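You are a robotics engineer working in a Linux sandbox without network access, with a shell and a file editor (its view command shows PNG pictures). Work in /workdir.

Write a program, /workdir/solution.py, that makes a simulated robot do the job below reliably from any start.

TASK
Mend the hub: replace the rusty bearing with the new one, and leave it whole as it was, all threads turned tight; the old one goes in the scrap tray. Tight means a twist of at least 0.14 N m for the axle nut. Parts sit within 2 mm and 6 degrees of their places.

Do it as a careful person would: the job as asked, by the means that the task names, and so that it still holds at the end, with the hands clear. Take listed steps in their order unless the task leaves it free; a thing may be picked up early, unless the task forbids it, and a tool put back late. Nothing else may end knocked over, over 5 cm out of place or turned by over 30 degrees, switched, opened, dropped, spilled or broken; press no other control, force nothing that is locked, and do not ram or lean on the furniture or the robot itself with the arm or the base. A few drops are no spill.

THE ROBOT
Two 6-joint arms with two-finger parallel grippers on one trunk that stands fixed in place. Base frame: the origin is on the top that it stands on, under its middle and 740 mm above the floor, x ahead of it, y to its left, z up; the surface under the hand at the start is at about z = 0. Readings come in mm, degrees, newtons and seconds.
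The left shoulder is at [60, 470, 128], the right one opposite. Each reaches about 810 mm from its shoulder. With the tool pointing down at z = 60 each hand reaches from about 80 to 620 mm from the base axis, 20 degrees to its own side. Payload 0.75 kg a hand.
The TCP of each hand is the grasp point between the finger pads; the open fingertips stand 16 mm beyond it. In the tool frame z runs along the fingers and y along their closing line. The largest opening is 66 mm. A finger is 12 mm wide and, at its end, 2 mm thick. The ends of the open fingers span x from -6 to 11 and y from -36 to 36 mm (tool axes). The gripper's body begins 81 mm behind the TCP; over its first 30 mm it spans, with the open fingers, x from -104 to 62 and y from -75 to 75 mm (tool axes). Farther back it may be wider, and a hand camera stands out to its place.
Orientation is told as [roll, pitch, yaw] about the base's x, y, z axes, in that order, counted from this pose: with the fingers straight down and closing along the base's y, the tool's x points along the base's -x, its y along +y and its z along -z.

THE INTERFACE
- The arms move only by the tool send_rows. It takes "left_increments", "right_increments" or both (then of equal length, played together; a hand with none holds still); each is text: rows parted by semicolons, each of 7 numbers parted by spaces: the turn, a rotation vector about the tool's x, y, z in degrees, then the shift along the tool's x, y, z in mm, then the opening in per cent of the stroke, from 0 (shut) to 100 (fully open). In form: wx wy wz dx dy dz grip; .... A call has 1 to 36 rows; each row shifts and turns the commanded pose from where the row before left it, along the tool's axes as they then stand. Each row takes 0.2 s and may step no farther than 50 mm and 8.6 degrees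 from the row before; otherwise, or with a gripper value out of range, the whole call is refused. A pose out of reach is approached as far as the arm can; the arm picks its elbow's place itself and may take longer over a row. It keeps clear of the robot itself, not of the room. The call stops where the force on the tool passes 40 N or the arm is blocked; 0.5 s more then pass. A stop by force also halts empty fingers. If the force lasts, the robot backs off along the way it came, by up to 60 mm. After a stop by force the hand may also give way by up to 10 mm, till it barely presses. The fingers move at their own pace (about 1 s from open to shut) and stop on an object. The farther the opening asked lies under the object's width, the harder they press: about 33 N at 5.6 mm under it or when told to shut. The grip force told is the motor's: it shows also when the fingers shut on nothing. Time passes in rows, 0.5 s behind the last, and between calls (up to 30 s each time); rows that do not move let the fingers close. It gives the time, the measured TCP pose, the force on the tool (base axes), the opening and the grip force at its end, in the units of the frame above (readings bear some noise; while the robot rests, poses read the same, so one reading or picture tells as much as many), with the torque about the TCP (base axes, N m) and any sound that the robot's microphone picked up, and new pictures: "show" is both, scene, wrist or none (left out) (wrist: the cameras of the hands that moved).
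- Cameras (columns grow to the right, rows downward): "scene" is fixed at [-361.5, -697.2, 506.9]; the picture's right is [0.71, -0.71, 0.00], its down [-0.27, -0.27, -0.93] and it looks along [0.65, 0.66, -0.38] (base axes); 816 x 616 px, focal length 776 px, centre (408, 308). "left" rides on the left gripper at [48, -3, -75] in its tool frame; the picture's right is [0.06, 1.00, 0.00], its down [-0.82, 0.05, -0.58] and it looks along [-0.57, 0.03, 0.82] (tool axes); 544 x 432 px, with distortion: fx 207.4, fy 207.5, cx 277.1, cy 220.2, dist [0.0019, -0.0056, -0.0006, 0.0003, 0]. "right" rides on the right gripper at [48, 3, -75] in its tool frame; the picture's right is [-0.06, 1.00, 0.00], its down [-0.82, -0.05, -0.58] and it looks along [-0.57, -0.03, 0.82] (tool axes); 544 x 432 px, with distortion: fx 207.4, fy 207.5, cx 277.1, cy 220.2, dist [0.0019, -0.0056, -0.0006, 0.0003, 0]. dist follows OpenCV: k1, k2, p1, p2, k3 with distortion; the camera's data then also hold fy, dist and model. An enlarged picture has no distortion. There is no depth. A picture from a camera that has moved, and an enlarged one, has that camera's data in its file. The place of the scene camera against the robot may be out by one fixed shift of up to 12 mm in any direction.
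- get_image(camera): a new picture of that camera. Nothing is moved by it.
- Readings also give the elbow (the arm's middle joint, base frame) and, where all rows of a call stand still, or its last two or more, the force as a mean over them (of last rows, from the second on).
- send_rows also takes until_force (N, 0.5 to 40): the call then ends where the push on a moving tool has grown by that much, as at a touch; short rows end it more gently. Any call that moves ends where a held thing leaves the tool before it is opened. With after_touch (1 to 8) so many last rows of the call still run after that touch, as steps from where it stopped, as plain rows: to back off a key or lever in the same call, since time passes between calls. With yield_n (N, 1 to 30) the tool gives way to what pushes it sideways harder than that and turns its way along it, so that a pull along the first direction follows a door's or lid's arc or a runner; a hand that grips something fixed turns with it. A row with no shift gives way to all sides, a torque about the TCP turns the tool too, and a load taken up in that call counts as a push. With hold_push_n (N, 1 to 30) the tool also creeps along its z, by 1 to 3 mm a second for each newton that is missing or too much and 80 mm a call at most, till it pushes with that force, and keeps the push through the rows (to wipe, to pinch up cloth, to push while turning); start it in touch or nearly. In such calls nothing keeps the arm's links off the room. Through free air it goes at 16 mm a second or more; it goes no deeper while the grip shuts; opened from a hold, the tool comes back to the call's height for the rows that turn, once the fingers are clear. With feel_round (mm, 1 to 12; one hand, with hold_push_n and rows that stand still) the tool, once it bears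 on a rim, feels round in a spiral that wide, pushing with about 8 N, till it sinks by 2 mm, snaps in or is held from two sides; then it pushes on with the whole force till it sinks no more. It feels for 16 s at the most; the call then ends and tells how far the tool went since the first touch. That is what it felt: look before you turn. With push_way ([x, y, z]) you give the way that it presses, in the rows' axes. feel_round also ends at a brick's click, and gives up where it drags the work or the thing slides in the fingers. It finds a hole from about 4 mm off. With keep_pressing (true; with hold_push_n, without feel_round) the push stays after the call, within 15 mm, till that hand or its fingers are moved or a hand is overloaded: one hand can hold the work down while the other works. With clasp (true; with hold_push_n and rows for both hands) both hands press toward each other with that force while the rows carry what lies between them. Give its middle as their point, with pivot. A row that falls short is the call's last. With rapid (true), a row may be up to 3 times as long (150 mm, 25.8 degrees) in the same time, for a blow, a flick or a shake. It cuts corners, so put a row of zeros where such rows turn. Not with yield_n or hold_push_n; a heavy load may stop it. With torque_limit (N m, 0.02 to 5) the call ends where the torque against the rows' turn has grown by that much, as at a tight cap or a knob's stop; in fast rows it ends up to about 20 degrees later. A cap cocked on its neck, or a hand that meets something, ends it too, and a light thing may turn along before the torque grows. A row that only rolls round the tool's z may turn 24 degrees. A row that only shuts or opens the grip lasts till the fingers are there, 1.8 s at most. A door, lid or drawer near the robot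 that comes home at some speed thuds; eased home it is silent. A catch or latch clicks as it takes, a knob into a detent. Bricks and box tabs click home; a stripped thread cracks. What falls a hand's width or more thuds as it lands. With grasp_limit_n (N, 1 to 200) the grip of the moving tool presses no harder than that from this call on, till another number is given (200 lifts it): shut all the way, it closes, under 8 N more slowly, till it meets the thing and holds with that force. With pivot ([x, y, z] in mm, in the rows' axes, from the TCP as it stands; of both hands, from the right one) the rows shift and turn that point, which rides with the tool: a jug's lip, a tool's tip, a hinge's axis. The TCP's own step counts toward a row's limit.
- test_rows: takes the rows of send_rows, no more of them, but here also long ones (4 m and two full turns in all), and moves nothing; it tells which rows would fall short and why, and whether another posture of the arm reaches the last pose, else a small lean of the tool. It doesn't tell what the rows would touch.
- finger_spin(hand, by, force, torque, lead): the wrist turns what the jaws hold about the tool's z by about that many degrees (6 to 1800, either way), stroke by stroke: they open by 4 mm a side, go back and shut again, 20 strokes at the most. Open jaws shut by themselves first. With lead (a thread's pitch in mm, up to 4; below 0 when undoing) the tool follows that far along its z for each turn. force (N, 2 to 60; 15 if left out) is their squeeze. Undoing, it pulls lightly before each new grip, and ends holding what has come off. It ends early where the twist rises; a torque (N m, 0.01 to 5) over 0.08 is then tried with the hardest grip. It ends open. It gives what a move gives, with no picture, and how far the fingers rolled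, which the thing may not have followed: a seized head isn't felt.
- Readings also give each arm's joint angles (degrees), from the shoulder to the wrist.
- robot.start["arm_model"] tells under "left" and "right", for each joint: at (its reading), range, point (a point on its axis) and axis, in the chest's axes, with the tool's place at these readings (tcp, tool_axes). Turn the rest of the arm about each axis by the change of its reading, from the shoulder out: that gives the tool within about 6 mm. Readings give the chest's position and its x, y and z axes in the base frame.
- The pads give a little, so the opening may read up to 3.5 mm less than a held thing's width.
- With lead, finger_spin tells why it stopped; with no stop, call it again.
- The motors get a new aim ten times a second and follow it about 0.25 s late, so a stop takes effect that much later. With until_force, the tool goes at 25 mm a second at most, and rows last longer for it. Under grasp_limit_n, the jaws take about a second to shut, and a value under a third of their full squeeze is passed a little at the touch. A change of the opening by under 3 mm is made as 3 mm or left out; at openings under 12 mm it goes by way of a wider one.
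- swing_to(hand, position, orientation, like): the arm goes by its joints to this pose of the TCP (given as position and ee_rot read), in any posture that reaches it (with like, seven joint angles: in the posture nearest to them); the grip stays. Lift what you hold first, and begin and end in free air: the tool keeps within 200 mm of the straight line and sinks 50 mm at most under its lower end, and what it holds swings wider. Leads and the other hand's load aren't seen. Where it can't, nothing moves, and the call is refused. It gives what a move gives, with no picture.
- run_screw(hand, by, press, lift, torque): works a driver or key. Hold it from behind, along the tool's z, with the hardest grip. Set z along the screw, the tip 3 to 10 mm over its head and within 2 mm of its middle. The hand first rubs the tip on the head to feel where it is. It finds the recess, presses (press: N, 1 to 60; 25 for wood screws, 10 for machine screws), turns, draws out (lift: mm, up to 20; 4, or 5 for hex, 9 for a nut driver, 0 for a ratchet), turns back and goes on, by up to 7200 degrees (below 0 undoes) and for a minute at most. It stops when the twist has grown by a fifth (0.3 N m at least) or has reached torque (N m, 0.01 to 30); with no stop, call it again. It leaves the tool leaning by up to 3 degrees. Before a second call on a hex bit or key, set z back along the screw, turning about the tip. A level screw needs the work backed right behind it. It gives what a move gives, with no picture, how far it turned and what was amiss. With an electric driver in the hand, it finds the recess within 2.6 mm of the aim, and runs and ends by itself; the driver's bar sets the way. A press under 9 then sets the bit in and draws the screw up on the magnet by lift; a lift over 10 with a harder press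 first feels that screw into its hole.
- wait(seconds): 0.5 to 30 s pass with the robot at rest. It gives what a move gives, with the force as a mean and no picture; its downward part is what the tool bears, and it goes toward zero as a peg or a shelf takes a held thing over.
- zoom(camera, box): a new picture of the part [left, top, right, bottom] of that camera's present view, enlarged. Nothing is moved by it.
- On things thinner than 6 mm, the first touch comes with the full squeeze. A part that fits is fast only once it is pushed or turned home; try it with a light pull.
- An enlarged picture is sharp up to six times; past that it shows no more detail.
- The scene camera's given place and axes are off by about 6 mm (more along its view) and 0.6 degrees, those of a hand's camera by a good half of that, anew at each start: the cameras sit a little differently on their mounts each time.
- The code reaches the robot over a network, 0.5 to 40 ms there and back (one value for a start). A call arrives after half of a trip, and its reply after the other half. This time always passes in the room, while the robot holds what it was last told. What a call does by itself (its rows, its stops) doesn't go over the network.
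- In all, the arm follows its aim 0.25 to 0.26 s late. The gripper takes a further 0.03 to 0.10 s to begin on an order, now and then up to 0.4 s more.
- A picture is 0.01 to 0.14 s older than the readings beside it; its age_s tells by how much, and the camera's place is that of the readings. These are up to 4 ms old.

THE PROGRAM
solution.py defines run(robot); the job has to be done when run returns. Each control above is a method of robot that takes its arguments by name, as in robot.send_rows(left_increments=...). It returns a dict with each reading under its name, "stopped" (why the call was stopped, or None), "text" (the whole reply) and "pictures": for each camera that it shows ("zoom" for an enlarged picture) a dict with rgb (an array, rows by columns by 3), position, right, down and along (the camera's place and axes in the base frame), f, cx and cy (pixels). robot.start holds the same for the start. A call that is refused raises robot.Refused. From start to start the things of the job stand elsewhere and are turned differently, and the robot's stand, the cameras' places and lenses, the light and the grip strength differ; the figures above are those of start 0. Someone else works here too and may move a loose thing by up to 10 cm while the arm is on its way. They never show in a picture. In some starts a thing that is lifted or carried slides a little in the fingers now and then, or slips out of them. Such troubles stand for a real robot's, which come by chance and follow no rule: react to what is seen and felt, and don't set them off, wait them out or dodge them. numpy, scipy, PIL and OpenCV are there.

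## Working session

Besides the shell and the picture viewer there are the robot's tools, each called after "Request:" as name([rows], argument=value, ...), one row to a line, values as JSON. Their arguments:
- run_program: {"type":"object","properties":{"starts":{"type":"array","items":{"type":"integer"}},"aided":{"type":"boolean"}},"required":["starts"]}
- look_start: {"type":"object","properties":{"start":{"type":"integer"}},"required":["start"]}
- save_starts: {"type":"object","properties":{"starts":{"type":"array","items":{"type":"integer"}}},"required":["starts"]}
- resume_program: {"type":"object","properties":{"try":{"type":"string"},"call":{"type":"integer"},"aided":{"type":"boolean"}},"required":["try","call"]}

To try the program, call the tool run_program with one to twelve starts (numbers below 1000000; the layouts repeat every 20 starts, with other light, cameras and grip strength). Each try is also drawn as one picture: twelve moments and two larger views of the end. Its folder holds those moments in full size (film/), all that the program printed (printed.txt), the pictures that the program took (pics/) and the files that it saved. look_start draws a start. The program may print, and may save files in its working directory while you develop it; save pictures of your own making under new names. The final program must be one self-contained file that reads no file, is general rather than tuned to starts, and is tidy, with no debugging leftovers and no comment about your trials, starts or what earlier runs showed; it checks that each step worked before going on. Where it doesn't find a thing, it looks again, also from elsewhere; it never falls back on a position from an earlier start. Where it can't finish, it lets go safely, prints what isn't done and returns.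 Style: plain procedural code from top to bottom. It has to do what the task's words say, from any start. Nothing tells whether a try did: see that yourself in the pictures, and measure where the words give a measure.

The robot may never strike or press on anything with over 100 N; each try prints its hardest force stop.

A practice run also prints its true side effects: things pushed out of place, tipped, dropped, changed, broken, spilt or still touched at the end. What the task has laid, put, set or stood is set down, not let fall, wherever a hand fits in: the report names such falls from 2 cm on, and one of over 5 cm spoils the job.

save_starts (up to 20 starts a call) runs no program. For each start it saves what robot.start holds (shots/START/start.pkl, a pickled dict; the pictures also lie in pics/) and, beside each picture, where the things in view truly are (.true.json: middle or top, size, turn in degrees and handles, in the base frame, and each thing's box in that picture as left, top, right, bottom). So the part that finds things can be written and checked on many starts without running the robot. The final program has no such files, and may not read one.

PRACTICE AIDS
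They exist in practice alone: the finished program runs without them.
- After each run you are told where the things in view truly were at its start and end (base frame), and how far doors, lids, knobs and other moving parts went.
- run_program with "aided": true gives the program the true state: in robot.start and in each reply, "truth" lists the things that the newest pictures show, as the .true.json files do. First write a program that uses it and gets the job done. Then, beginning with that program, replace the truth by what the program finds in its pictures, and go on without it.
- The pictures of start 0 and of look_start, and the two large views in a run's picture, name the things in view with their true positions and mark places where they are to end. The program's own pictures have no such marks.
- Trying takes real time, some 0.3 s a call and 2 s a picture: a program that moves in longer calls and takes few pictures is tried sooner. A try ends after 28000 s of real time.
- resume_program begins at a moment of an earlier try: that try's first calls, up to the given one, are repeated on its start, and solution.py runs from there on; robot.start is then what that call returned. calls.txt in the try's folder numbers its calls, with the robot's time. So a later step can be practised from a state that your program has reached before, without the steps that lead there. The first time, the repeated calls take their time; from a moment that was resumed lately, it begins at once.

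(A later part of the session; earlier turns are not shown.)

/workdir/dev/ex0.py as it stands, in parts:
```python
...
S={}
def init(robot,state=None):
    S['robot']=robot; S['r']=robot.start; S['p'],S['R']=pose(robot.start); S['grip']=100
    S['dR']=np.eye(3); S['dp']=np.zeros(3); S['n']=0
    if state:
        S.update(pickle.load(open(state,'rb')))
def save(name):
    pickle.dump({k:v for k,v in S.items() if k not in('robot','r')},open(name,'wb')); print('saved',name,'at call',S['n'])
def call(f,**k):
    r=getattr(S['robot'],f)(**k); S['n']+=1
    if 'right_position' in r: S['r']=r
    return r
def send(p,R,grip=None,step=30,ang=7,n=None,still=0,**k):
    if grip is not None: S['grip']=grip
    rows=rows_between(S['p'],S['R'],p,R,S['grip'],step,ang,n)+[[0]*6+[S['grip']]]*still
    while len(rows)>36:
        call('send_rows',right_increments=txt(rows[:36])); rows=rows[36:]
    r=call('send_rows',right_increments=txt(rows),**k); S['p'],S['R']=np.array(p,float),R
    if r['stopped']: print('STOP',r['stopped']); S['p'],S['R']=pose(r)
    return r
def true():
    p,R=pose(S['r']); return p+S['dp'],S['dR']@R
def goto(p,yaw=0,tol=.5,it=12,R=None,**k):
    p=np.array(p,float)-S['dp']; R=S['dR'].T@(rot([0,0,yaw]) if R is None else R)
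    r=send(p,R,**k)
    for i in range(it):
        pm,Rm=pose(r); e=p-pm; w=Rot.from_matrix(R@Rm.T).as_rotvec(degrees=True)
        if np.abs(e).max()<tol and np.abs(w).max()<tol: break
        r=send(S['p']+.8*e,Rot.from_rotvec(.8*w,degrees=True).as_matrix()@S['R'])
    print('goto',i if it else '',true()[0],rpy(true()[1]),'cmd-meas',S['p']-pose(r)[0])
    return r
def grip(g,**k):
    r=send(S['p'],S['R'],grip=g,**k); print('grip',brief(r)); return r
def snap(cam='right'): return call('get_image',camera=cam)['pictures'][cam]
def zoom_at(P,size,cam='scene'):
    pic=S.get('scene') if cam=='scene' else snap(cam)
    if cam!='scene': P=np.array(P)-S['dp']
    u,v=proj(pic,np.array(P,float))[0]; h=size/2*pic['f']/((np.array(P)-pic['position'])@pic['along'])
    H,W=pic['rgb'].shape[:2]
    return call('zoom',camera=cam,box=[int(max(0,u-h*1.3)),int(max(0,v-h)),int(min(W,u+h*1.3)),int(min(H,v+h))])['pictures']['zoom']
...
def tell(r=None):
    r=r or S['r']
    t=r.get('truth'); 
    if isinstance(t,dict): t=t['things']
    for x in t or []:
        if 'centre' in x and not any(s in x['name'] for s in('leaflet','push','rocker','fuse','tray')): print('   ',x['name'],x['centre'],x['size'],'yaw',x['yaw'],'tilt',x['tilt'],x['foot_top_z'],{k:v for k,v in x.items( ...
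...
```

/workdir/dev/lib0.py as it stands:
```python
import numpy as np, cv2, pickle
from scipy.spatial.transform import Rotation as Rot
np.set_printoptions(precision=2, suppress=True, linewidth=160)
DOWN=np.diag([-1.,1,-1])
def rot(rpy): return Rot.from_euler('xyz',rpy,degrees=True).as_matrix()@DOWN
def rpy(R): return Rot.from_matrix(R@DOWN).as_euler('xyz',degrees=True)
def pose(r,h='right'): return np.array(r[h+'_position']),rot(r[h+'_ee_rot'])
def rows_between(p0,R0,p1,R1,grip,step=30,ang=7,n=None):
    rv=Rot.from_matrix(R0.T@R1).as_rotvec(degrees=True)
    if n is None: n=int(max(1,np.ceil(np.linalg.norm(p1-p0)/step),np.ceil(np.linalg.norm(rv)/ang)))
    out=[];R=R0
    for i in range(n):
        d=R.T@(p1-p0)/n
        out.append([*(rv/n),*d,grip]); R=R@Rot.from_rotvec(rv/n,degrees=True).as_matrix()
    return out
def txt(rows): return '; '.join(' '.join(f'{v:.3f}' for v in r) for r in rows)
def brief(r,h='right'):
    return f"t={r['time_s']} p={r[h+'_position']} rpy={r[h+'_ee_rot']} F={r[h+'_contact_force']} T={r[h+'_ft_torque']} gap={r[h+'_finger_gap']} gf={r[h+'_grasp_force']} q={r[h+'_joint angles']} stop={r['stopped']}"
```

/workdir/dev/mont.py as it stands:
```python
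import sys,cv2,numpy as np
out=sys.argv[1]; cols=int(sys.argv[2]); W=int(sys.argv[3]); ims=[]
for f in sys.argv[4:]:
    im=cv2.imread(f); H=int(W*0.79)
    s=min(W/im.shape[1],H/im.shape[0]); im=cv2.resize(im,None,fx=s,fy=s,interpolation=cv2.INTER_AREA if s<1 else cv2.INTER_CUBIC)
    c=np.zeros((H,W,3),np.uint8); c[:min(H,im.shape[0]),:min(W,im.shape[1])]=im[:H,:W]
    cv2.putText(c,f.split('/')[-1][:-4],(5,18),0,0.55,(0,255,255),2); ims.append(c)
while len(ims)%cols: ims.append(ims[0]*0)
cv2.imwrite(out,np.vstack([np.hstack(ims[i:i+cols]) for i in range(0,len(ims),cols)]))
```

View /workdir/dev/a.png

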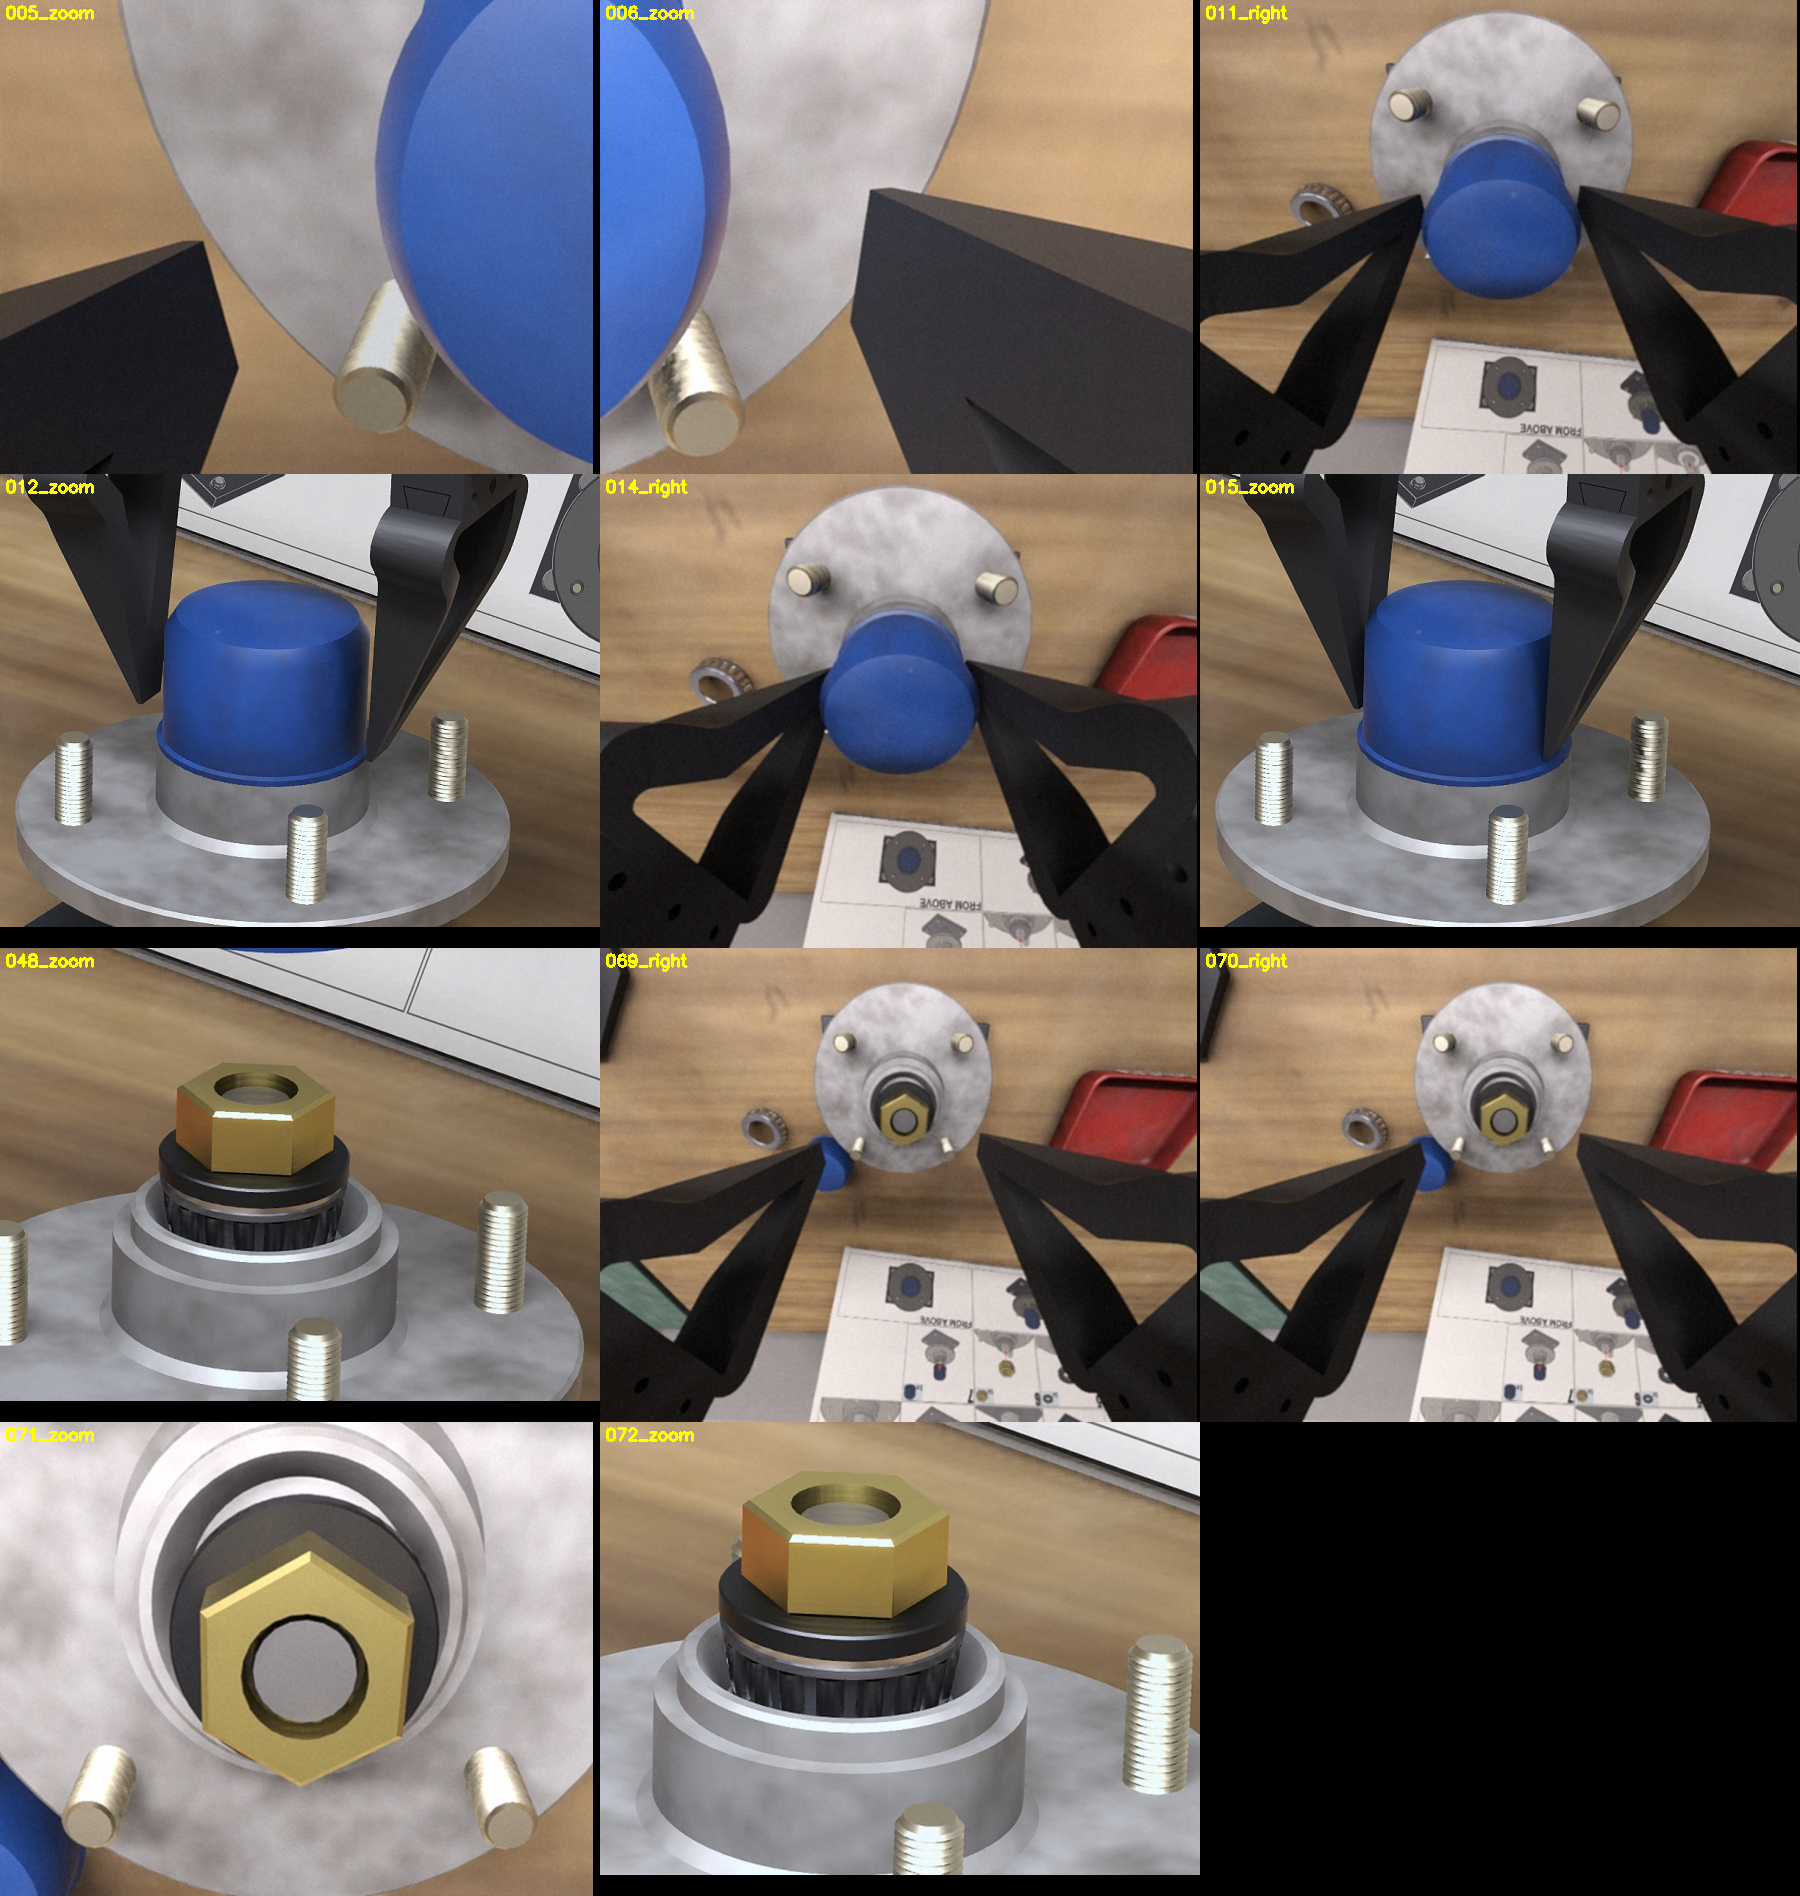

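```bash
cd /workdir; cat runs/004_start15/calls.txt | tail -2; cat >> dev/ex0.py <<'E'
def extra(r):
    return ' | '.join(l for l in r['text'].split('\n') if not l.startswith(('left','right_','chest','time_s','truth')))
E
cat > solution.py <<'E'
import sys
sys.path.insert(0,'/workdir/dev')
from ex0 import *
def run(robot):
    init(robot,'/workdir/runs/004_start15/s1.pkl')
    hub=np.array([175,-150,0.])
    goto(hub+[0,0,135],grip=62); goto(hub+[0,0,116.5],step=10); snap(); zoom_at(hub+[0,0,100],70)
    grip(0,still=2)
    save('s2.pkl')
    for k in range(2):
        r=call('finger_spin',hand='right',by=-360,lead=-1.5,force=30); print(brief(r),extra(r))
        tell(call('get_image',camera='right')); zoom_at(hub+[0,0,100],70)
E
```

```text
63 46.0 s zoom
64 46.1 s zoom
```

Request:
resume_program(try="runs/004_start15", call=64, aided=true)

```text
start 15: the program ran to its end; ended at 237 s after 13 calls; force stops 0; side effects: none; picture: runs/005_start15/film.png
truly, at the start (base frame, mm): new bearing middle [225.0, -296.0, 8.0], turned -104.0 degrees; trailer hub middle [175.0, -150.0, 67.0], turned -90.0 degrees; dust cap middle [175.0, -150.0, 100.0], turned -90.0 degrees; scrap tray top [205.0, 80.0, 4.0], turned -90.0 degrees; fuse holder middle [270.0, 595.0, 10.0], turned -90.0 degrees; pushrod middle [280.0, -690.0, 42.0], turned -90.0 degrees; leaflet middle [543.0, -41.0, 133.0], turned -99.0 degrees
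truly, at the end (base frame, mm): new bearing middle [225.0, -296.0, 8.0], turned -104.0 degrees; trailer hub middle [174.0, -151.0, 67.0], turned -88.0 degrees; small bearing middle [175.0, -150.0, 87.0], turned -90.0 degrees; thrust washer middle [174.0, -150.0, 96.0], turned -89.0 degrees; axle nut middle [175.0, -150.0, 108.0], turned -118.0 degrees; dust cap middle [259.0, -233.0, 19.0], turned -89.0 degrees; scrap tray top [205.0, 80.0, 4.0], turned -90.0 degrees; scrap tray middle [205.0, 80.0, 14.0], turned -90.0 degrees; fuse holder middle [270.0, 595.0, 10.0], turned -90.0 degrees; leaflet middle [543.0, -41.0, 133.0], turned -99.0 degrees
goto 1 [ 175.3  -149.9   135.21] [-0.22 -0.04 -0.06] cmd-meas [-0.3   0.78 -2.71]
goto 1 [ 175.3  -150.1   116.51] [-0.22  0.06 -0.06] cmd-meas [-0.46  0.74 -2.19]
grip t=51.1 p=[172.1, -152.8, 115.3] rpy=[1.4, 1.9, -0.4] F=[0.3, 2.3, 3.2] T=[-0.13, -0.15, -0.06] gap=26.6 gf=31.6 q=[69.2, -0.6, 0.0, 112.9, 2.5, 67.1, 68.7] stop=None
saved s2.pkl at call 71
t=150.5 p=[170.3, -155.5, 115.3] rpy=[1.8, 0.6, 44.0] F=[0.0, -1.4, -0.3] T=[0.09, 0.06, 0.0] gap=65.9 gf=0.1 q=[69.5, -0.9, 0.0, 113.2, 2.1, 67.5, 24.7] stop=None fingers rolled: -360.0 | strokes: 5
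    new bearing [225.0, -296.0, 8.0] [45.0, 45.0, 15.0] yaw -104.0 tilt 0 [0.0, 15.0] {}
    trailer hub [174.0, -151.0, 67.0] [132.0, 132.0, 40.0] yaw -88.0 tilt 0 [47.0, 87.0] {}
    small bearing [175.0, -150.0, 87.0] [38.0, 38.0, 15.0] yaw -90.0 tilt 0 [79.0, 94.0] {}
    thrust washer [175.0, -150.0, 96.0] [38.0, 38.0, 4.0] yaw -89.0 tilt 0 [94.0, 98.0] {}
    axle nut [175.0, -150.0, 106.0] [27.0, 31.0, 13.0] yaw -97.0 tilt 0 [100.0, 113.0] {}
    dust cap [259.0, -233.0, 19.0] [56.0, 56.0, 38.0] yaw -89.0 tilt 0 [0.0, 38.0] {}
t=237.3 p=[173.6, -150.4, 111.0] rpy=[-1.4, 0.0, -126.4] F=[1.2, 1.1, -0.3] T=[-0.02, 0.09, 0.07] gap=65.9 gf=0.1 q=[69.7, 0.4, 0.0, 112.6, 1.4, 66.6, -164.5] stop=None fingers rolled: -333.0 | strokes: 6
    new bearing [225.0, -296.0, 8.0] [45.0, 45.0, 15.0] yaw -104.0 tilt 0 [0.0, 15.0] {}
    trailer hub [174.0, -151.0, 67.0] [132.0, 132.0, 40.0] yaw -88.0 tilt 0 [47.0, 87.0] {}
    small bearing [175.0, -150.0, 87.0] [38.0, 38.0, 15.0] yaw -90.0 tilt 0 [79.0, 94.0] {}
    thrust washer [174.0, -150.0, 96.0] [38.0, 38.0, 4.0] yaw -89.0 tilt 0 [94.0, 98.0] {}
    axle nut [175.0, -150.0, 108.0] [27.0, 31.0, 13.0] yaw -118.0 tilt 0 [101.0, 114.0] {}
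    dust cap [259.0, -233.0, 19.0] [56.0, 56.0, 38.0] yaw -89.0 tilt 0 [0.0, 38.0] {}
```

```bash
cd /workdir; tail -14 runs/005_start15/calls.txt | tr '\n' ';'; cat >> dev/ex0.py <<'E'
def roll(deg,dz=0,grip=None,n=None,still=0,**k):
    if grip is not None: S['grip']=grip
    n=n or int(np.ceil(abs(deg)/20))
    rows=[[0,0,deg/n,0,0,dz/n,S['grip']]]*n+[[0]*6+[S['grip']]]*still
    r=call('send_rows',right_increments=txt(rows),**k)
    S['p']=S['p']+S['R'][:,2]*dz; S['R']=S['R']@Rot.from_euler('z',deg,degrees=True).as_matrix()
    if r['stopped']: print('STOP',r['stopped']); S['p'],S['R']=pose(r)
    return r
E
cat > solution.py <<'E'
import sys,time
sys.path.insert(0,'/workdir/dev')
from ex0 import *
def run(robot):
    init(robot,'/workdir/runs/005_start15/s2.pkl')
    hub=np.array([175,-150,0.]); t0=time.time()
    for k in range(12):
        r=roll(-.5 if k<8 else -2); print(r['right_ee_rot'],rpy(S['R']),r['right_ft_torque'],r['right_finger_gap'],extra(r)[46:])
    r=roll(-168,-.75); print(brief(r))
    tell(call('get_image',camera='right'))
    for k in range(7):
        grip(60); r=roll(300); print(brief(r)); grip(0); r=roll(-300,-1.25); print(brief(r),extra(r)[46:])
        t=call('get_image',camera='right')['truth']
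        print([(x['centre'],x['yaw'],x['tilt'],x['foot_top_z']) for x in t if x['name']=='axle nut'], time.time()-t0)
        zoom_at(hub+[0,0,100],70)
        save(f'n{k}.pkl')
E
```

```text
64 46.1 s zoom;65 47.0 s send_rows;66 47.8 s send_rows;67 48.7 s send_rows;68 49.5 s send_rows;69 49.5 s get_image;70 49.5 s zoom;71 51.1 s send_rows;72 150.5 s finger_spin;73 150.5 s get_image;74 150.6 s zoom;75 237.3 s finger_spin;76 237.4 s get_image;77 237.4 s zoom;
```

Request:
resume_program(try="runs/005_start15", call=71, aided=true)

```text
start 15: the program ran to its end; ended at 127 s after 56 calls; force stops 0; side effects: axle nut is still touched; picture: runs/006_start15/film.png
truly, at the start (base frame, mm): new bearing middle [225.0, -296.0, 8.0], turned -104.0 degrees; trailer hub middle [175.0, -150.0, 67.0], turned -90.0 degrees; dust cap middle [175.0, -150.0, 100.0], turned -90.0 degrees; scrap tray top [205.0, 80.0, 4.0], turned -90.0 degrees; fuse holder middle [270.0, 595.0, 10.0], turned -90.0 degrees; pushrod middle [280.0, -690.0, 42.0], turned -90.0 degrees; leaflet middle [543.0, -41.0, 133.0], turned -99.0 degrees
truly, at the end (base frame, mm): new bearing middle [225.0, -296.0, 8.0], turned -104.0 degrees; trailer hub middle [174.0, -151.0, 67.0], turned -88.0 degrees; small bearing middle [175.0, -150.0, 87.0], turned -90.0 degrees; thrust washer middle [175.0, -150.0, 96.0], turned -90.0 degrees; axle nut middle [175.0, -150.0, 115.0], turned 48.0 degrees; dust cap middle [259.0, -233.0, 19.0], turned -89.0 degrees; scrap tray top [205.0, 80.0, 4.0], turned -90.0 degrees; scrap tray middle [205.0, 80.0, 14.0], turned -90.0 degrees; fuse holder middle [270.0, 595.0, 10.0], turned -90.0 degrees; leaflet middle [543.0, -41.0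, 133.0], turned -99.0 degrees
 -132.0, 0, [104.0, 117.0])] 38.58593273162842
saved n3.pkl at call 109
grip t=100.3 p=[173.0, -155.0, 118.3] rpy=[-1.1, -2.2, -167.7] F=[0.6, 5.4, -0.4] T=[-0.07, 0.11, -0.11] gap=40.0 gf=0.0 q=[68.8, -0.5, 0.0, 112.2, 2.6, 68.6, -124.5] stop=None
t=103.9 p=[173.7, -156.3, 118.3] rpy=[-2.6, -0.4, -107.2] F=[-0.3, 2.0, -0.7] T=[-0.08, -0.02, 0.08] gap=40.0 gf=0.1 q=[68.5, -0.6, 0.0, 112.2, 2.8, 68.9, 174.6] stop=None
grip t=105.0 p=[171.8, -155.9, 118.4] rpy=[-2.8, -0.5, -107.6] F=[-1.5, -1.2, -0.1] T=[0.14, 0.01, 0.1] gap=25.9 gf=31.1 q=[68.8, -0.6, 0.0, 112.2, 2.9, 69.0, 175.3] stop=None
t=108.7 p=[169.1, -153.5, 119.9] rpy=[-1.4, -3.0, -167.9] F=[-1.0, 5.8, -0.4] T=[0.26, 0.22, -0.18] gap=25.9 gf=31.2 q=[69.0, -0.6, 0.0, 111.9, 3.5, 69.1, -124.4] stop=None f: [300.0, -50.0]
[([175.0, -150.0, 112.0], 168.0, 0, [105.0, 119.0])] 45.78202295303345
saved n4.pkl at call 115
grip t=109.7 p=[173.2, -154.9, 119.7] rpy=[-1.1, -2.3, -167.7] F=[0.4, 5.2, 1.3] T=[-0.05, 0.12, -0.1] gap=40.0 gf=0.1 q=[68.8, -0.6, 0.0, 112.0, 2.7, 69.0, -124.5] stop=None
t=113.2 p=[174.0, -155.3, 119.5] rpy=[-2.4, -0.2, -107.1] F=[1.3, 6.0, 0.1] T=[-0.05, 0.06, 0.08] gap=40.0 gf=0.1 q=[68.6, -0.6, 0.0, 112.0, 2.6, 69.0, 174.8] stop=None
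grip t=114.2 p=[171.8, -155.1, 119.6] rpy=[-2.6, -0.3, -107.4] F=[-0.2, 5.0, -0.8] T=[-0.05, 0.11, 0.1] gap=25.9 gf=31.1 q=[68.9, -0.6, 0.0, 112.0, 2.8, 69.0, 175.2] stop=None
t=117.7 p=[170.1, -153.3, 120.9] rpy=[-1.5, -2.8, -168.3] F=[-0.5, 5.2, -0.4] T=[0.14, 0.21, -0.17] gap=25.9 gf=31.2 q=[69.0, -0.6, 0.0, 111.8, 3.3, 69.1, -123.9] stop=None f: [300.0, -50.0]
[([175.0, -150.0, 113.0], 108.0, 0, [107.0, 120.0])] 52.97361731529236
saved n5.pkl at call 121
grip t=118.8 p=[172.9, -155.9, 120.8] rpy=[-0.9, -2.6, -168.0] F=[-0.5, 2.7, -0.7] T=[0.12, 0.04, -0.08] gap=40.0 gf=0.1 q=[68.6, -0.6, 0.0, 111.8, 2.8, 69.5, -124.4] stop=None
t=122.3 p=[173.6, -155.8, 120.7] rpy=[-2.5, -0.4, -107.2] F=[-0.1, 1.9, -1.2] T=[-0.03, -0.06, 0.08] gap=40.0 gf=0.1 q=[68.6, -0.7, 0.0, 111.8, 2.7, 69.4, 174.8] stop=None
grip t=123.4 p=[171.9, -155.3, 120.8] rpy=[-3.0, -0.4, -107.7] F=[0.3, 3.8, 0.3] T=[-0.17, 0.04, 0.01] gap=25.9 gf=30.9 q=[68.7, -0.7, 0.0, 111.9, 3.2, 69.4, 175.2] stop=None
t=127.0 p=[170.2, -153.8, 122.4] rpy=[-1.3, -2.7, -168.2] F=[0.2, 6.0, -0.3] T=[0.15, 0.04, -0.1] gap=25.9 gf=30.8 q=[69.1, -0.7, 0.0, 111.6, 3.1, 69.5, -123.8] stop=None f: [300.0, -50.0]
[([175.0, -150.0, 115.0], 48.0, 1, [108.0, 121.0])] 60.146687746047974
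saved n6.pkl at call 127
```

```bash
cd /workdir; cut -c1-135 runs/006_start15/printed.txt | grep -v "^grip" | head -30
```

```text
[1.4, 1.9, -0.5] [1.33 1.86 0.13] [0.18, -0.2, -0.31] 26.6 f: [100.0, -240.0]
[1.4, 1.9, 0.0] [1.35 1.84 0.63] [0.21, -0.23, -0.34] 26.6 f: [100.0, -240.0]
[1.4, 1.9, 0.3] [1.37 1.83 1.13] [-0.02, 0.01, -0.37] 26.6 f: [100.0, -240.0]
[1.4, 1.9, 0.5] [1.38 1.82 1.63] [0.05, 0.02, -0.33] 26.6 f: [100.0, -240.0]
[1.5, 1.9, 1.2] [1.4  1.81 2.13] [0.07, -0.03, -0.34] 26.6 f: [100.0, -240.0]
[1.5, 1.9, 1.9] [1.41 1.8  2.63] [-0.05, 0.03, -0.35] 26.6 f: [110.0, -240.0]
[1.5, 1.9, 1.9] [1.43 1.78 3.13] [-0.05, 0.05, -0.37] 26.6 f: [110.0, -240.0]
[1.5, 1.8, 2.5] [1.44 1.77 3.63] [-0.05, 0.04, -0.35] 26.6 f: [110.0, -240.0]
[1.6, 1.8, 4.7] [1.51 1.72 5.63] [0.11, -0.03, -0.31] 26.6 f: [110.0, -230.0]
[1.6, 1.7, 6.6] [1.56 1.67 7.63] [0.09, -0.01, -0.36] 26.6 f: [110.0, -230.0]
[1.7, 1.7, 8.8] [1.62 1.61 9.63] [0.12, -0.02, -0.29] 26.6 f: [110.0, -230.0]
[1.8, 1.6, 10.7] [ 1.68  1.55 11.63] [0.15, 0.0, -0.28] 26.6 f: [110.0, -230.0]
t=62.3 p=[172.8, -153.0, 116.0] rpy=[-1.4, -1.9, 178.6] F=[0.6, 1.3, 0.8] T=[0.13, 0.16, -0.11] gap=26.3 gf=30.5 q=[69.1, -0.6, 0.0, 11
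    new bearing [225.0, -296.0, 8.0] [45.0, 45.0, 15.0] yaw -104.0 tilt 0 [0.0, 15.0] {}
    trailer hub [174.0, -151.0, 67.0] [132.0, 132.0, 40.0] yaw -88.0 tilt 0 [47.0, 87.0] {}
    small bearing [175.0, -150.0, 87.0] [38.0, 38.0, 15.0] yaw -90.0 tilt 0 [79.0, 94.0] {}
    thrust washer [175.0, -150.0, 96.0] [38.0, 38.0, 4.0] yaw -90.0 tilt 0 [94.0, 98.0] {}
    axle nut [175.0, -150.0, 106.0] [27.0, 31.0, 13.0] yaw 93.0 tilt 0 [99.0, 112.0] {}
    dust cap [259.0, -233.0, 19.0] [56.0, 56.0, 38.0] yaw -89.0 tilt 0 [0.0, 38.0] {}
t=66.9 p=[172.9, -154.9, 115.0] rpy=[-2.3, 0.3, -107.3] F=[0.0, 1.8, 2.3] T=[-0.06, 0.0, 0.14] gap=39.2 gf=0.0 q=[68.9, -0.5, 0.0, 112.
t=71.3 p=[172.1, -152.8, 116.1] rpy=[-1.9, -2.2, -168.6] F=[-0.7, 2.5, 1.3] T=[0.11, 0.16, -0.1] gap=25.9 gf=31.4 q=[68.8, -0.5, 0.0, 1
[([175.0, -150.0, 107.0], 48.0, 0, [100.0, 114.0])] 16.79259204864502
saved n0.pkl at call 91
t=75.9 p=[173.8, -155.7, 115.7] rpy=[-2.5, 0.1, -107.1] F=[-0.3, 0.2, 0.6] T=[0.13, 0.02, 0.07] gap=40.0 gf=0.1 q=[68.6, -0.5, 0.0, 112
t=80.6 p=[169.8, -153.6, 116.9] rpy=[-1.6, -2.8, -168.5] F=[-2.6, 1.2, -0.8] T=[0.3, 0.23, -0.15] gap=25.9 gf=31.0 q=[69.0, -0.5, 0.0, 
[([175.0, -150.0, 108.0], -12.0, 0, [102.0, 115.0])] 24.123210191726685
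saved n1.pkl at call 97
t=85.2 p=[173.7, -155.3, 116.5] rpy=[-2.5, 0.0, -107.2] F=[1.1, 4.6, 0.7] T=[-0.09, -0.01, 0.09] gap=40.0 gf=0.0 q=[68.6, -0.5, 0.0, 11
t=89.9 p=[170.5, -153.4, 117.8] rpy=[-1.6, -2.7, -168.4] F=[0.5, 7.1, 1.8] T=[0.1, 0.24, -0.12] gap=25.9 gf=30.8 q=[68.9, -0.5, 0.0, 11
[([175.0, -150.0, 110.0], -72.0, 0, [103.0, 116.0])] 31.70633029937744
```

```bash
cd /workdir; cat >> dev/ex0.py <<'E'
def thing(name,cam='right'):
    t=call('get_image',camera=cam)['truth']
    x=[x for x in t if name in x['name'] and 'centre' in x]
    print([(y['name'],y['centre'],y['size'],y['yaw'],y['tilt'],y['foot_top_z']) for y in x]); return x
def down(d,f=5):
    r=send(S['p']+[0,0,-d],S['R'],step=3,until_force=f); print(brief(r)[:110],true()[0]); return r
E
cat > solution.py <<'E'
import sys,time
sys.path.insert(0,'/workdir/dev')
from ex0 import *
def run(robot):
    init(robot,'/workdir/runs/006_start15/n6.pkl')
    hub=np.array([175,-150,0.]); t0=time.time()
    r=send(S['p']+[0,0,30],S['R'],step=5); print(brief(r)); thing('nut'); zoom_at(hub+[0,0,110],80)
    roll(-168)
    goto([270,-90,150],it=0); goto([270,-90,35],it=3); down(30); grip(60); goto([270,-90,150],it=0); thing('nut')
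    goto(hub+[0,0,140],grip=80); zoom_at(hub+[0,0,90],70,'right')
    goto(hub+[0,0,110.5],step=10); grip(0); snap(); zoom_at(hub+[0,0,95],70)
    r=send(S['p']+[0,0,40],S['R'],step=5); print(brief(r)); thing('washer'); thing('small'); zoom_at(hub+[0,0,110],80)
    goto([170,-40,150],it=0); goto([170,-40,35],it=3); down(30); grip(80); goto([170,-40,150],it=0); thing('washer')
    goto(hub+[0,0,140],grip=80); zoom_at(hub+[0,0,90],70,'right')
    save('s3.pkl')
    goto(hub+[0,0,104.5],step=10); grip(0); snap(); zoom_at(hub+[0,0,95],70)
    r=send(S['p']+[0,0,45],S['R'],step=5); print(brief(r)); thing('small'); zoom_at(hub+[0,0,110],80)
    goto([110,-280,150],it=0); goto([110,-280,40],it=3); down(30); grip(80); goto([110,-280,150],it=0); thing('small')
    goto(hub+[0,0,140],grip=100); zoom_at(hub+[0,0,80],70,'right')
    save('s4.pkl')
E
```

```text
(no output)
```

Request:
resume_program(try="runs/006_start15", call=127, aided=true)

```text
start 15: the program ran to its end; ended at 220 s after 125 calls; force stops 2, the hardest at 51 N; side effects: none; picture: runs/007_start15/film.png
truly, at the start (base frame, mm): new bearing middle [225.0, -296.0, 8.0], turned -104.0 degrees; trailer hub middle [175.0, -150.0, 67.0], turned -90.0 degrees; dust cap middle [175.0, -150.0, 100.0], turned -90.0 degrees; scrap tray top [205.0, 80.0, 4.0], turned -90.0 degrees; fuse holder middle [270.0, 595.0, 10.0], turned -90.0 degrees; pushrod middle [280.0, -690.0, 42.0], turned -90.0 degrees; leaflet middle [543.0, -41.0, 133.0], turned -99.0 degrees
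truly, at the end (base frame, mm): new bearing middle [225.0, -296.0, 8.0], turned -104.0 degrees; trailer hub middle [174.0, -151.0, 67.0], turned -88.0 degrees; small bearing middle [175.0, -150.0, 87.0], turned -90.0 degrees; thrust washer middle [174.0, -150.0, 96.0], turned -91.0 degrees; axle nut middle [183.0, -152.0, 111.0], turned 94.0 degrees; dust cap middle [259.0, -233.0, 19.0], turned -89.0 degrees; scrap tray top [206.0, 85.0, 4.0], turned -92.0 degrees; scrap tray middle [206.0, 85.0, 14.0], turned -92.0 degrees; fuse holder middle [270.0, 595.0, 10.0], turned -90.0 degrees; leaflet middle [543.0, -41.0, 133.0], turned -99.0 degrees
] T=[0.17, -0.07, -0.69] gap=0.0 gf=21.0 q=[82.3, 19.6, 0.0, 81.8, -6.5, 77.4, -173.6] stop=None
[('thrust washer', [174.0, -150.0, 96.0], [38.0, 38.0, 4.0], -91.0, 0, [94.0, 98.0])]
[('small bearing', [175.0, -150.0, 87.0], [38.0, 38.0, 15.0], -90.0, 0, [79.0, 94.0])]
goto  [146.5   -6.3  144.21] [   8.36    2.4  -102.14] cmd-meas [ 23.5  -33.7    5.79]
goto 2 [155.3   -1.7   31.61] [  9.72   2.8  -99.33] cmd-meas [  47.97 -131.27    6.23]
STOP stopped in row 8 (right hand): the force on the tool changed by as much as was asked; the commanded pose now lies on the row's line, as far along as the tool got
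t=171.2 p=[152.3, -7.2, 15.4] rpy=[7.9, 3.3, -99.4] F=[-1.3, -5.4, -0.5] T=[0.14, -0.1, -0.18] gap=0.0 gf=21.4 [155.3   -3.    16.11]
grip t=172.5 p=[173.0, -9.8, 20.6] rpy=[8.7, 3.8, -101.0] F=[4.8, -2.2, 5.0] T=[0.08, -0.08, -0.48] gap=51.8 gf=0.0 q=[79.9, 28.9, 0.0, 89.9, -10.4, 58.0, -173.6] stop=None
goto  [175.2   -5.5   21.41] [  10.63    2.94 -100.52] cmd-meas [ -5.2  -34.5  128.59]
[('thrust washer', [174.0, -150.0, 96.0], [38.0, 38.0, 4.0], -91.0, 0, [94.0, 98.0])]
goto 11 [144.     1.    21.51] [ 11.16   2.59 -96.24] cmd-meas [  297.78 -1591.58  1258.11]
saved s3.pkl at call 203
goto 11 [142.1    3.3   22.51] [ 15.86   2.61 -90.84] cmd-meas [  338.56 -1618.12   873.85]
grip t=199.0 p=[134.9, -0.1, 16.3] rpy=[13.7, 3.9, -90.8] F=[-2.5, -2.8, 1.9] T=[0.09, 0.11, -0.73] gap=0.0 gf=24.6 q=[86.6, 29.3, 0.0, 90.8, -16.3, 56.4, -173.5] stop=None
t=201.0 p=[136.3, -1.8, 31.4] rpy=[14.3, 2.5, -91.7] F=[-1.0, 0.9, -5.9] T=[0.24, 0.12, -0.62] gap=0.0 gf=24.0 q=[86.7, 28.6, 0.0, 88.8, -16.3, 60.7, -173.5] stop=None
[('small bearing', [175.0, -150.0, 87.0], [38.0, 38.0, 15.0], -90.0, 0, [79.0, 94.0])]
goto  [129.3    4.5   30.21] [ 16.23   1.67 -89.67] cmd-meas [ -19.3  -284.5   119.79]
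goto 2 [129.5    4.9   30.41] [ 16.33   1.77 -89.67] cmd-meas [ -66.07 -967.47   32.75]
t=208.1 p=[126.6, 0.8, 29.7] rpy=[14.5, 3.1, -90.0] F=[1.5, 5.2, -1.6] T=[-0.01, 0.25, -0.71] gap=0.0 gf=23.8  [129.6    5.    30.41]
grip t=209.5 p=[126.7, 0.2, 29.6] rpy=[14.6, 3.0, -90.0] F=[0.4, 2.5, -2.0] T=[0.22, 0.09, -0.71] gap=52.5 gf=0.0 q=[87.9, 28.5, 0.0, 89.5, -16.8, 59.6, -173.5] stop=None
goto  [129.7    4.3   30.41] [ 16.43   1.77 -89.57] cmd-meas [ -19.7  -284.3   119.59]
[('small bearing', [175.0, -150.0, 87.0], [38.0, 38.0, 15.0], -90.0, 0, [79.0, 94.0])]
goto 11 [131.7    0.1   28.61] [ 17.11   1.84 -88.66] cmd-meas [  458.56 -1593.08  1185.57]
saved s4.pkl at call 252
```

```bash
cd /workdir; cut -c1-150 runs/007_start15/printed.txt | grep -v "^goto" | head -20; cd runs/007_start15/pics;  python3 /workdir/dev/mont.py /workdir/dev/a.png 3 560 $(ls *.png | grep -v ^000 | grep -E "zoom")
```

```text
t=129.0 p=[172.8, -158.3, 147.3] rpy=[-0.2, -2.9, -167.9] F=[-0.3, 0.2, -5.9] T=[0.11, 0.04, -0.05] gap=25.9 gf=30.9 q=[68.6, -2.2, 0.0, 108.3, 2.6, 7
[('axle nut', [178.0, -155.0, 140.0], [27.0, 31.0, 13.0], 48.0, 1, [133.0, 147.0])]
STOP stopped in row 4 (right hand): the force on the tool passed its limit at 51 N (the readings are from after the stop); the commanded pose is now t
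STOP stopped in row 3 (right hand): the force on the tool changed by as much as was asked; the commanded pose now lies on the row's line, as far along
t=135.6 p=[175.3, -154.4, 114.3] rpy=[-1.7, 2.5, -117.9] F=[0.0, 1.0, -0.2] T=[0.06, 0.04, -0.02] gap=25.2 gf= [ 178.3  -150.2   115.01]
grip t=136.6 p=[176.2, -155.7, 114.8] rpy=[-1.8, 2.2, -118.1] F=[-1.3, -2.9, -1.0] T=[0.06, -0.07, -0.06] gap=39.2 gf=0.0 q=[68.9, -1.9, 0.0, 114.6, 1
[('axle nut', [183.0, -152.0, 111.0], [27.0, 31.0, 13.0], 94.0, 29, [96.0, 126.0])]
grip t=161.6 p=[145.4, -19.2, 104.4] rpy=[6.1, 3.1, -102.2] F=[-1.5, -3.2, -0.8] T=[0.17, -0.08, -0.7] gap=0.0 gf=22.0 q=[82.0, 20.6, 0.0, 85.8, -6.7,
t=163.8 p=[142.5, -22.0, 133.3] rpy=[6.2, 1.8, -102.6] F=[-1.0, -0.4, -4.6] T=[0.17, -0.07, -0.69] gap=0.0 gf=21.0 q=[82.3, 19.6, 0.0, 81.8, -6.5, 77.
[('thrust washer', [174.0, -150.0, 96.0], [38.0, 38.0, 4.0], -91.0, 0, [94.0, 98.0])]
[('small bearing', [175.0, -150.0, 87.0], [38.0, 38.0, 15.0], -90.0, 0, [79.0, 94.0])]
STOP stopped in row 8 (right hand): the force on the tool changed by as much as was asked; the commanded pose now lies on the row's line, as far along
t=171.2 p=[152.3, -7.2, 15.4] rpy=[7.9, 3.3, -99.4] F=[-1.3, -5.4, -0.5] T=[0.14, -0.1, -0.18] gap=0.0 gf=21.4 [155.3   -3.    16.11]
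grip t=172.5 p=[173.0, -9.8, 20.6] rpy=[8.7, 3.8, -101.0] F=[4.8, -2.2, 5.0] T=[0.08, -0.08, -0.48] gap=51.8 gf=0.0 q=[79.9, 28.9, 0.0, 89.9, -10.4, 5
[('thrust washer', [174.0, -150.0, 96.0], [38.0, 38.0, 4.0], -91.0, 0, [94.0, 98.0])]
saved s3.pkl at call 203
grip t=199.0 p=[134.9, -0.1, 16.3] rpy=[13.7, 3.9, -90.8] F=[-2.5, -2.8, 1.9] T=[0.09, 0.11, -0.73] gap=0.0 gf=24.6 q=[86.6, 29.3, 0.0, 90.8, -16.3, 5
t=201.0 p=[136.3, -1.8, 31.4] rpy=[14.3, 2.5, -91.7] F=[-1.0, 0.9, -5.9] T=[0.24, 0.12, -0.62] gap=0.0 gf=24.0 q=[86.7, 28.6, 0.0, 88.8, -16.3, 60.7, 
[('small bearing', [175.0, -150.0, 87.0], [38.0, 38.0, 15.0], -90.0, 0, [79.0, 94.0])]
t=208.1 p=[126.6, 0.8, 29.7] rpy=[14.5, 3.1, -90.0] F=[1.5, 5.2, -1.6] T=[-0.01, 0.25, -0.71] gap=0.0 gf=23.8  [129.6    5.    30.41]
```

View /workdir/dev/a.png

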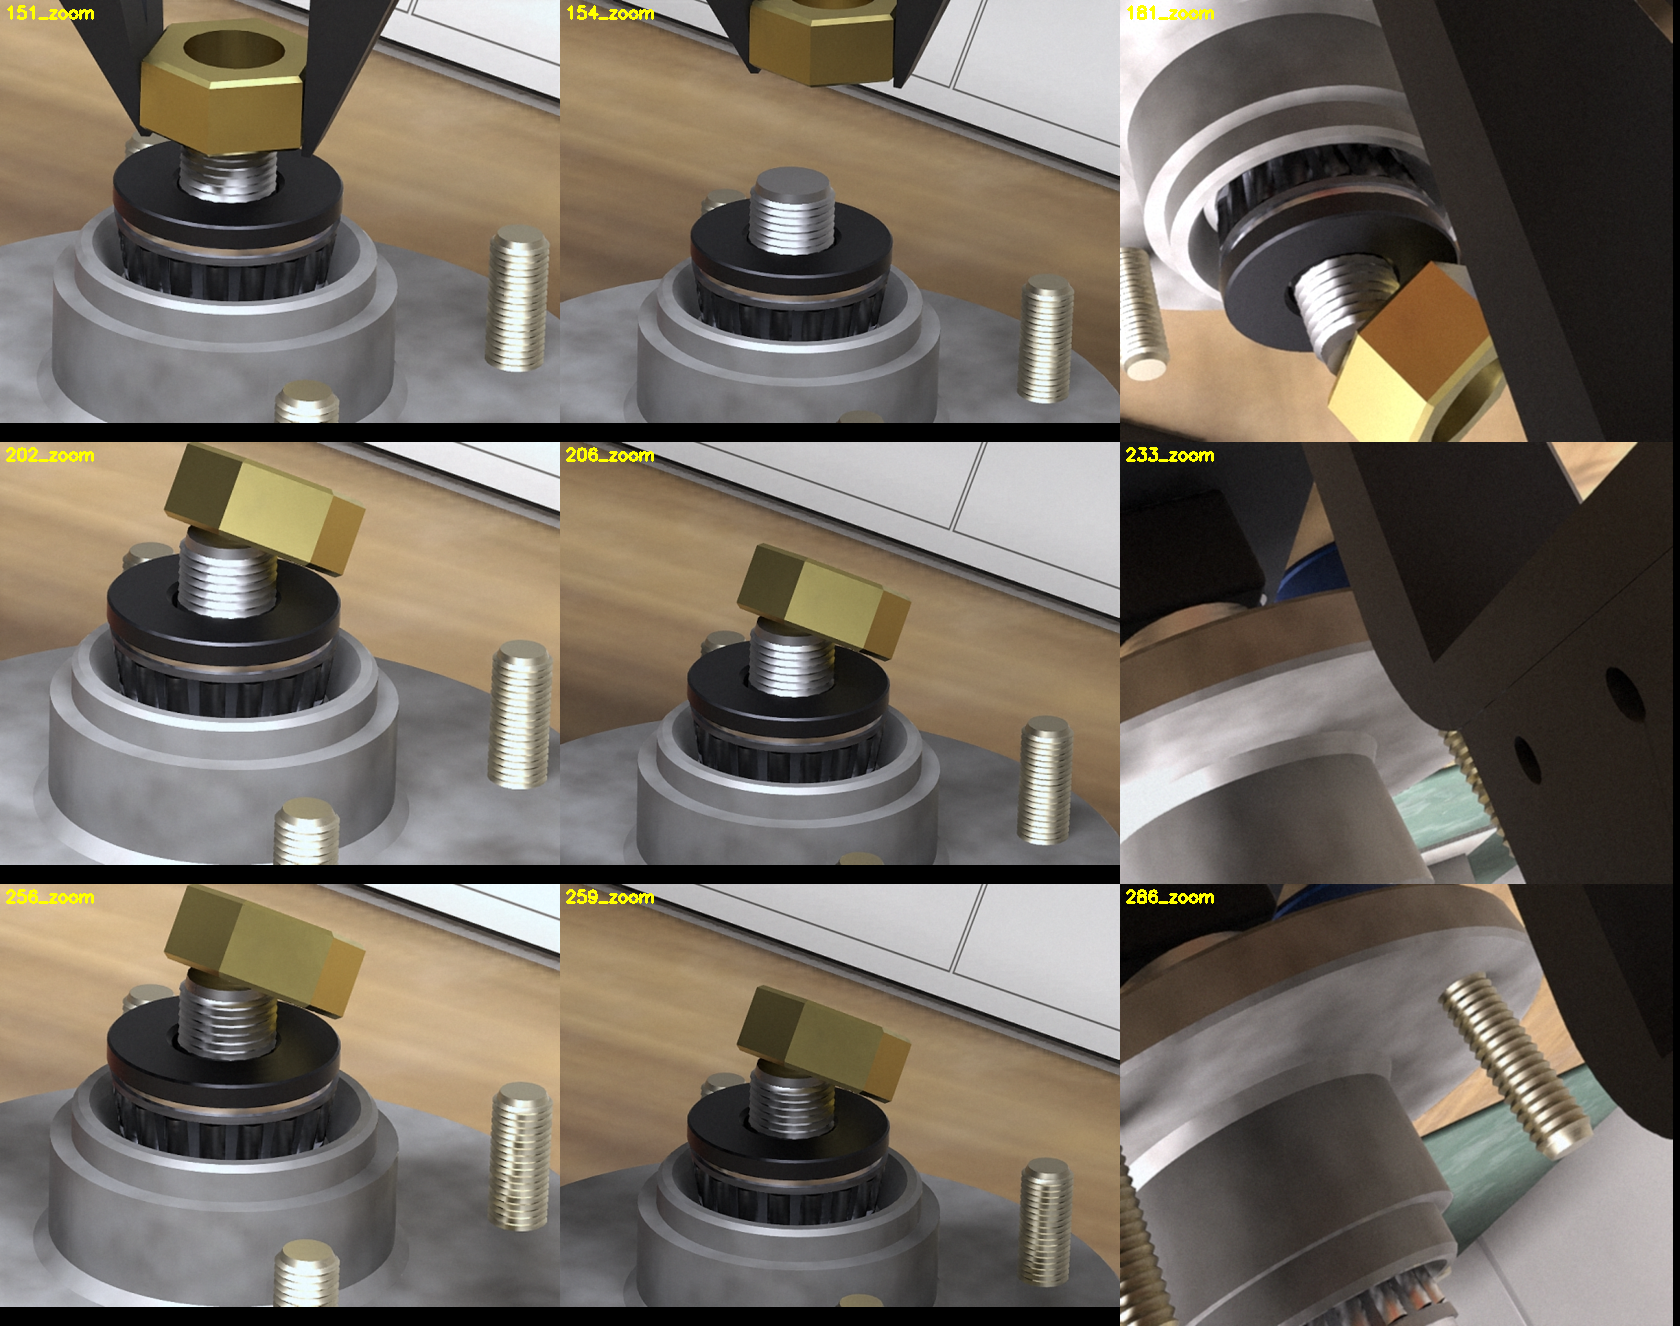

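```bash
cd /workdir; sed -i 's/roll(-168)/roll(192)/' solution.py; sed -i 's/        if np.abs(e).max()<tol and/        if np.abs(e).max()>15 or np.abs(w).max()>10: raise RuntimeError("blocked "+brief(r))\n        if np.abs(e).max()<tol and/' dev/ex0.py; sed -i 's/goto(\[170,-40,/goto([160,-40,/g' solution.py
```

```text
(no output)
```

Request:
resume_program(try="runs/006_start15", call=127, aided=true)

```text
start 15: the program crashed; ended at 134 s after 6 calls; force stops 0; side effects: axle nut is still touched; picture: runs/008_start15/film.png
truly, at the start (base frame, mm): new bearing middle [225.0, -296.0, 8.0], turned -104.0 degrees; trailer hub middle [175.0, -150.0, 67.0], turned -90.0 degrees; dust cap middle [175.0, -150.0, 100.0], turned -90.0 degrees; scrap tray top [205.0, 80.0, 4.0], turned -90.0 degrees; fuse holder middle [270.0, 595.0, 10.0], turned -90.0 degrees; pushrod middle [280.0, -690.0, 42.0], turned -90.0 degrees; leaflet middle [543.0, -41.0, 133.0], turned -99.0 degrees
truly, at the end (base frame, mm): new bearing middle [225.0, -296.0, 8.0], turned -104.0 degrees; trailer hub middle [174.0, -151.0, 67.0], turned -88.0 degrees; small bearing middle [175.0, -150.0, 87.0], turned -90.0 degrees; thrust washer middle [175.0, -150.0, 96.0], turned -90.0 degrees; axle nut middle [252.0, -73.0, 30.0], turned -132.0 degrees; dust cap middle [259.0, -233.0, 19.0], turned -89.0 degrees; scrap tray top [205.0, 80.0, 4.0], turned -90.0 degrees; scrap tray middle [205.0, 80.0, 14.0], turned -90.0 degrees; leaflet middle [543.0, -41.0, 133.0], turned -99.0 degrees; fuse holder middle [270.0, 595.0, 10.0], turned -90.0 degrees
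t=129.0 p=[172.8, -158.3, 147.3] rpy=[-0.2, -2.9, -167.9] F=[-0.3, 0.2, -5.9] T=[0.11, 0.04, -0.05] gap=25.9 gf=30.9 q=[68.6, -2.2, 0.0, 108.3, 2.6, 75.2, -124.3] stop=None
[('axle nut', [178.0, -155.0, 140.0], [27.0, 31.0, 13.0], 48.0, 1, [133.0, 147.0])]
goto  [254.   -75.1  148.61] [-0.77  1.05 11.91] cmd-meas [ 16.   -14.9    1.39]
Traceback (most recent call last):
  File "solution.py", line 9, in run
    goto([270,-90,150],it=0); goto([270,-90,35],it=3); down(30); grip(60); goto([270,-90,150],it=0); thing('nut')
                              ~~~~^^^^^^^^^^^^^^^^^^^
  File "/workdir/dev/ex0.py", line 30, in goto
    if np.abs(e).max()>15 or np.abs(w).max()>10: raise RuntimeError("blocked "+brief(r))
                                                 ^^^^^^^^^^^^^^^^^^^^^^^^^^^^^^^^^^^^^^^
RuntimeError: blocked t=134.4 p=[253.8, -75.2, 37.8] rpy=[1.4, 1.9, 12.2] F=[-0.3, 1.9, 2.3] T=[-0.12, -0.04, -0.05] gap=25.9 gf=30.6 q=[62.7, 23.8, 0.0, 94.3, 2.7, 62.1, 49.2] stop=None
```

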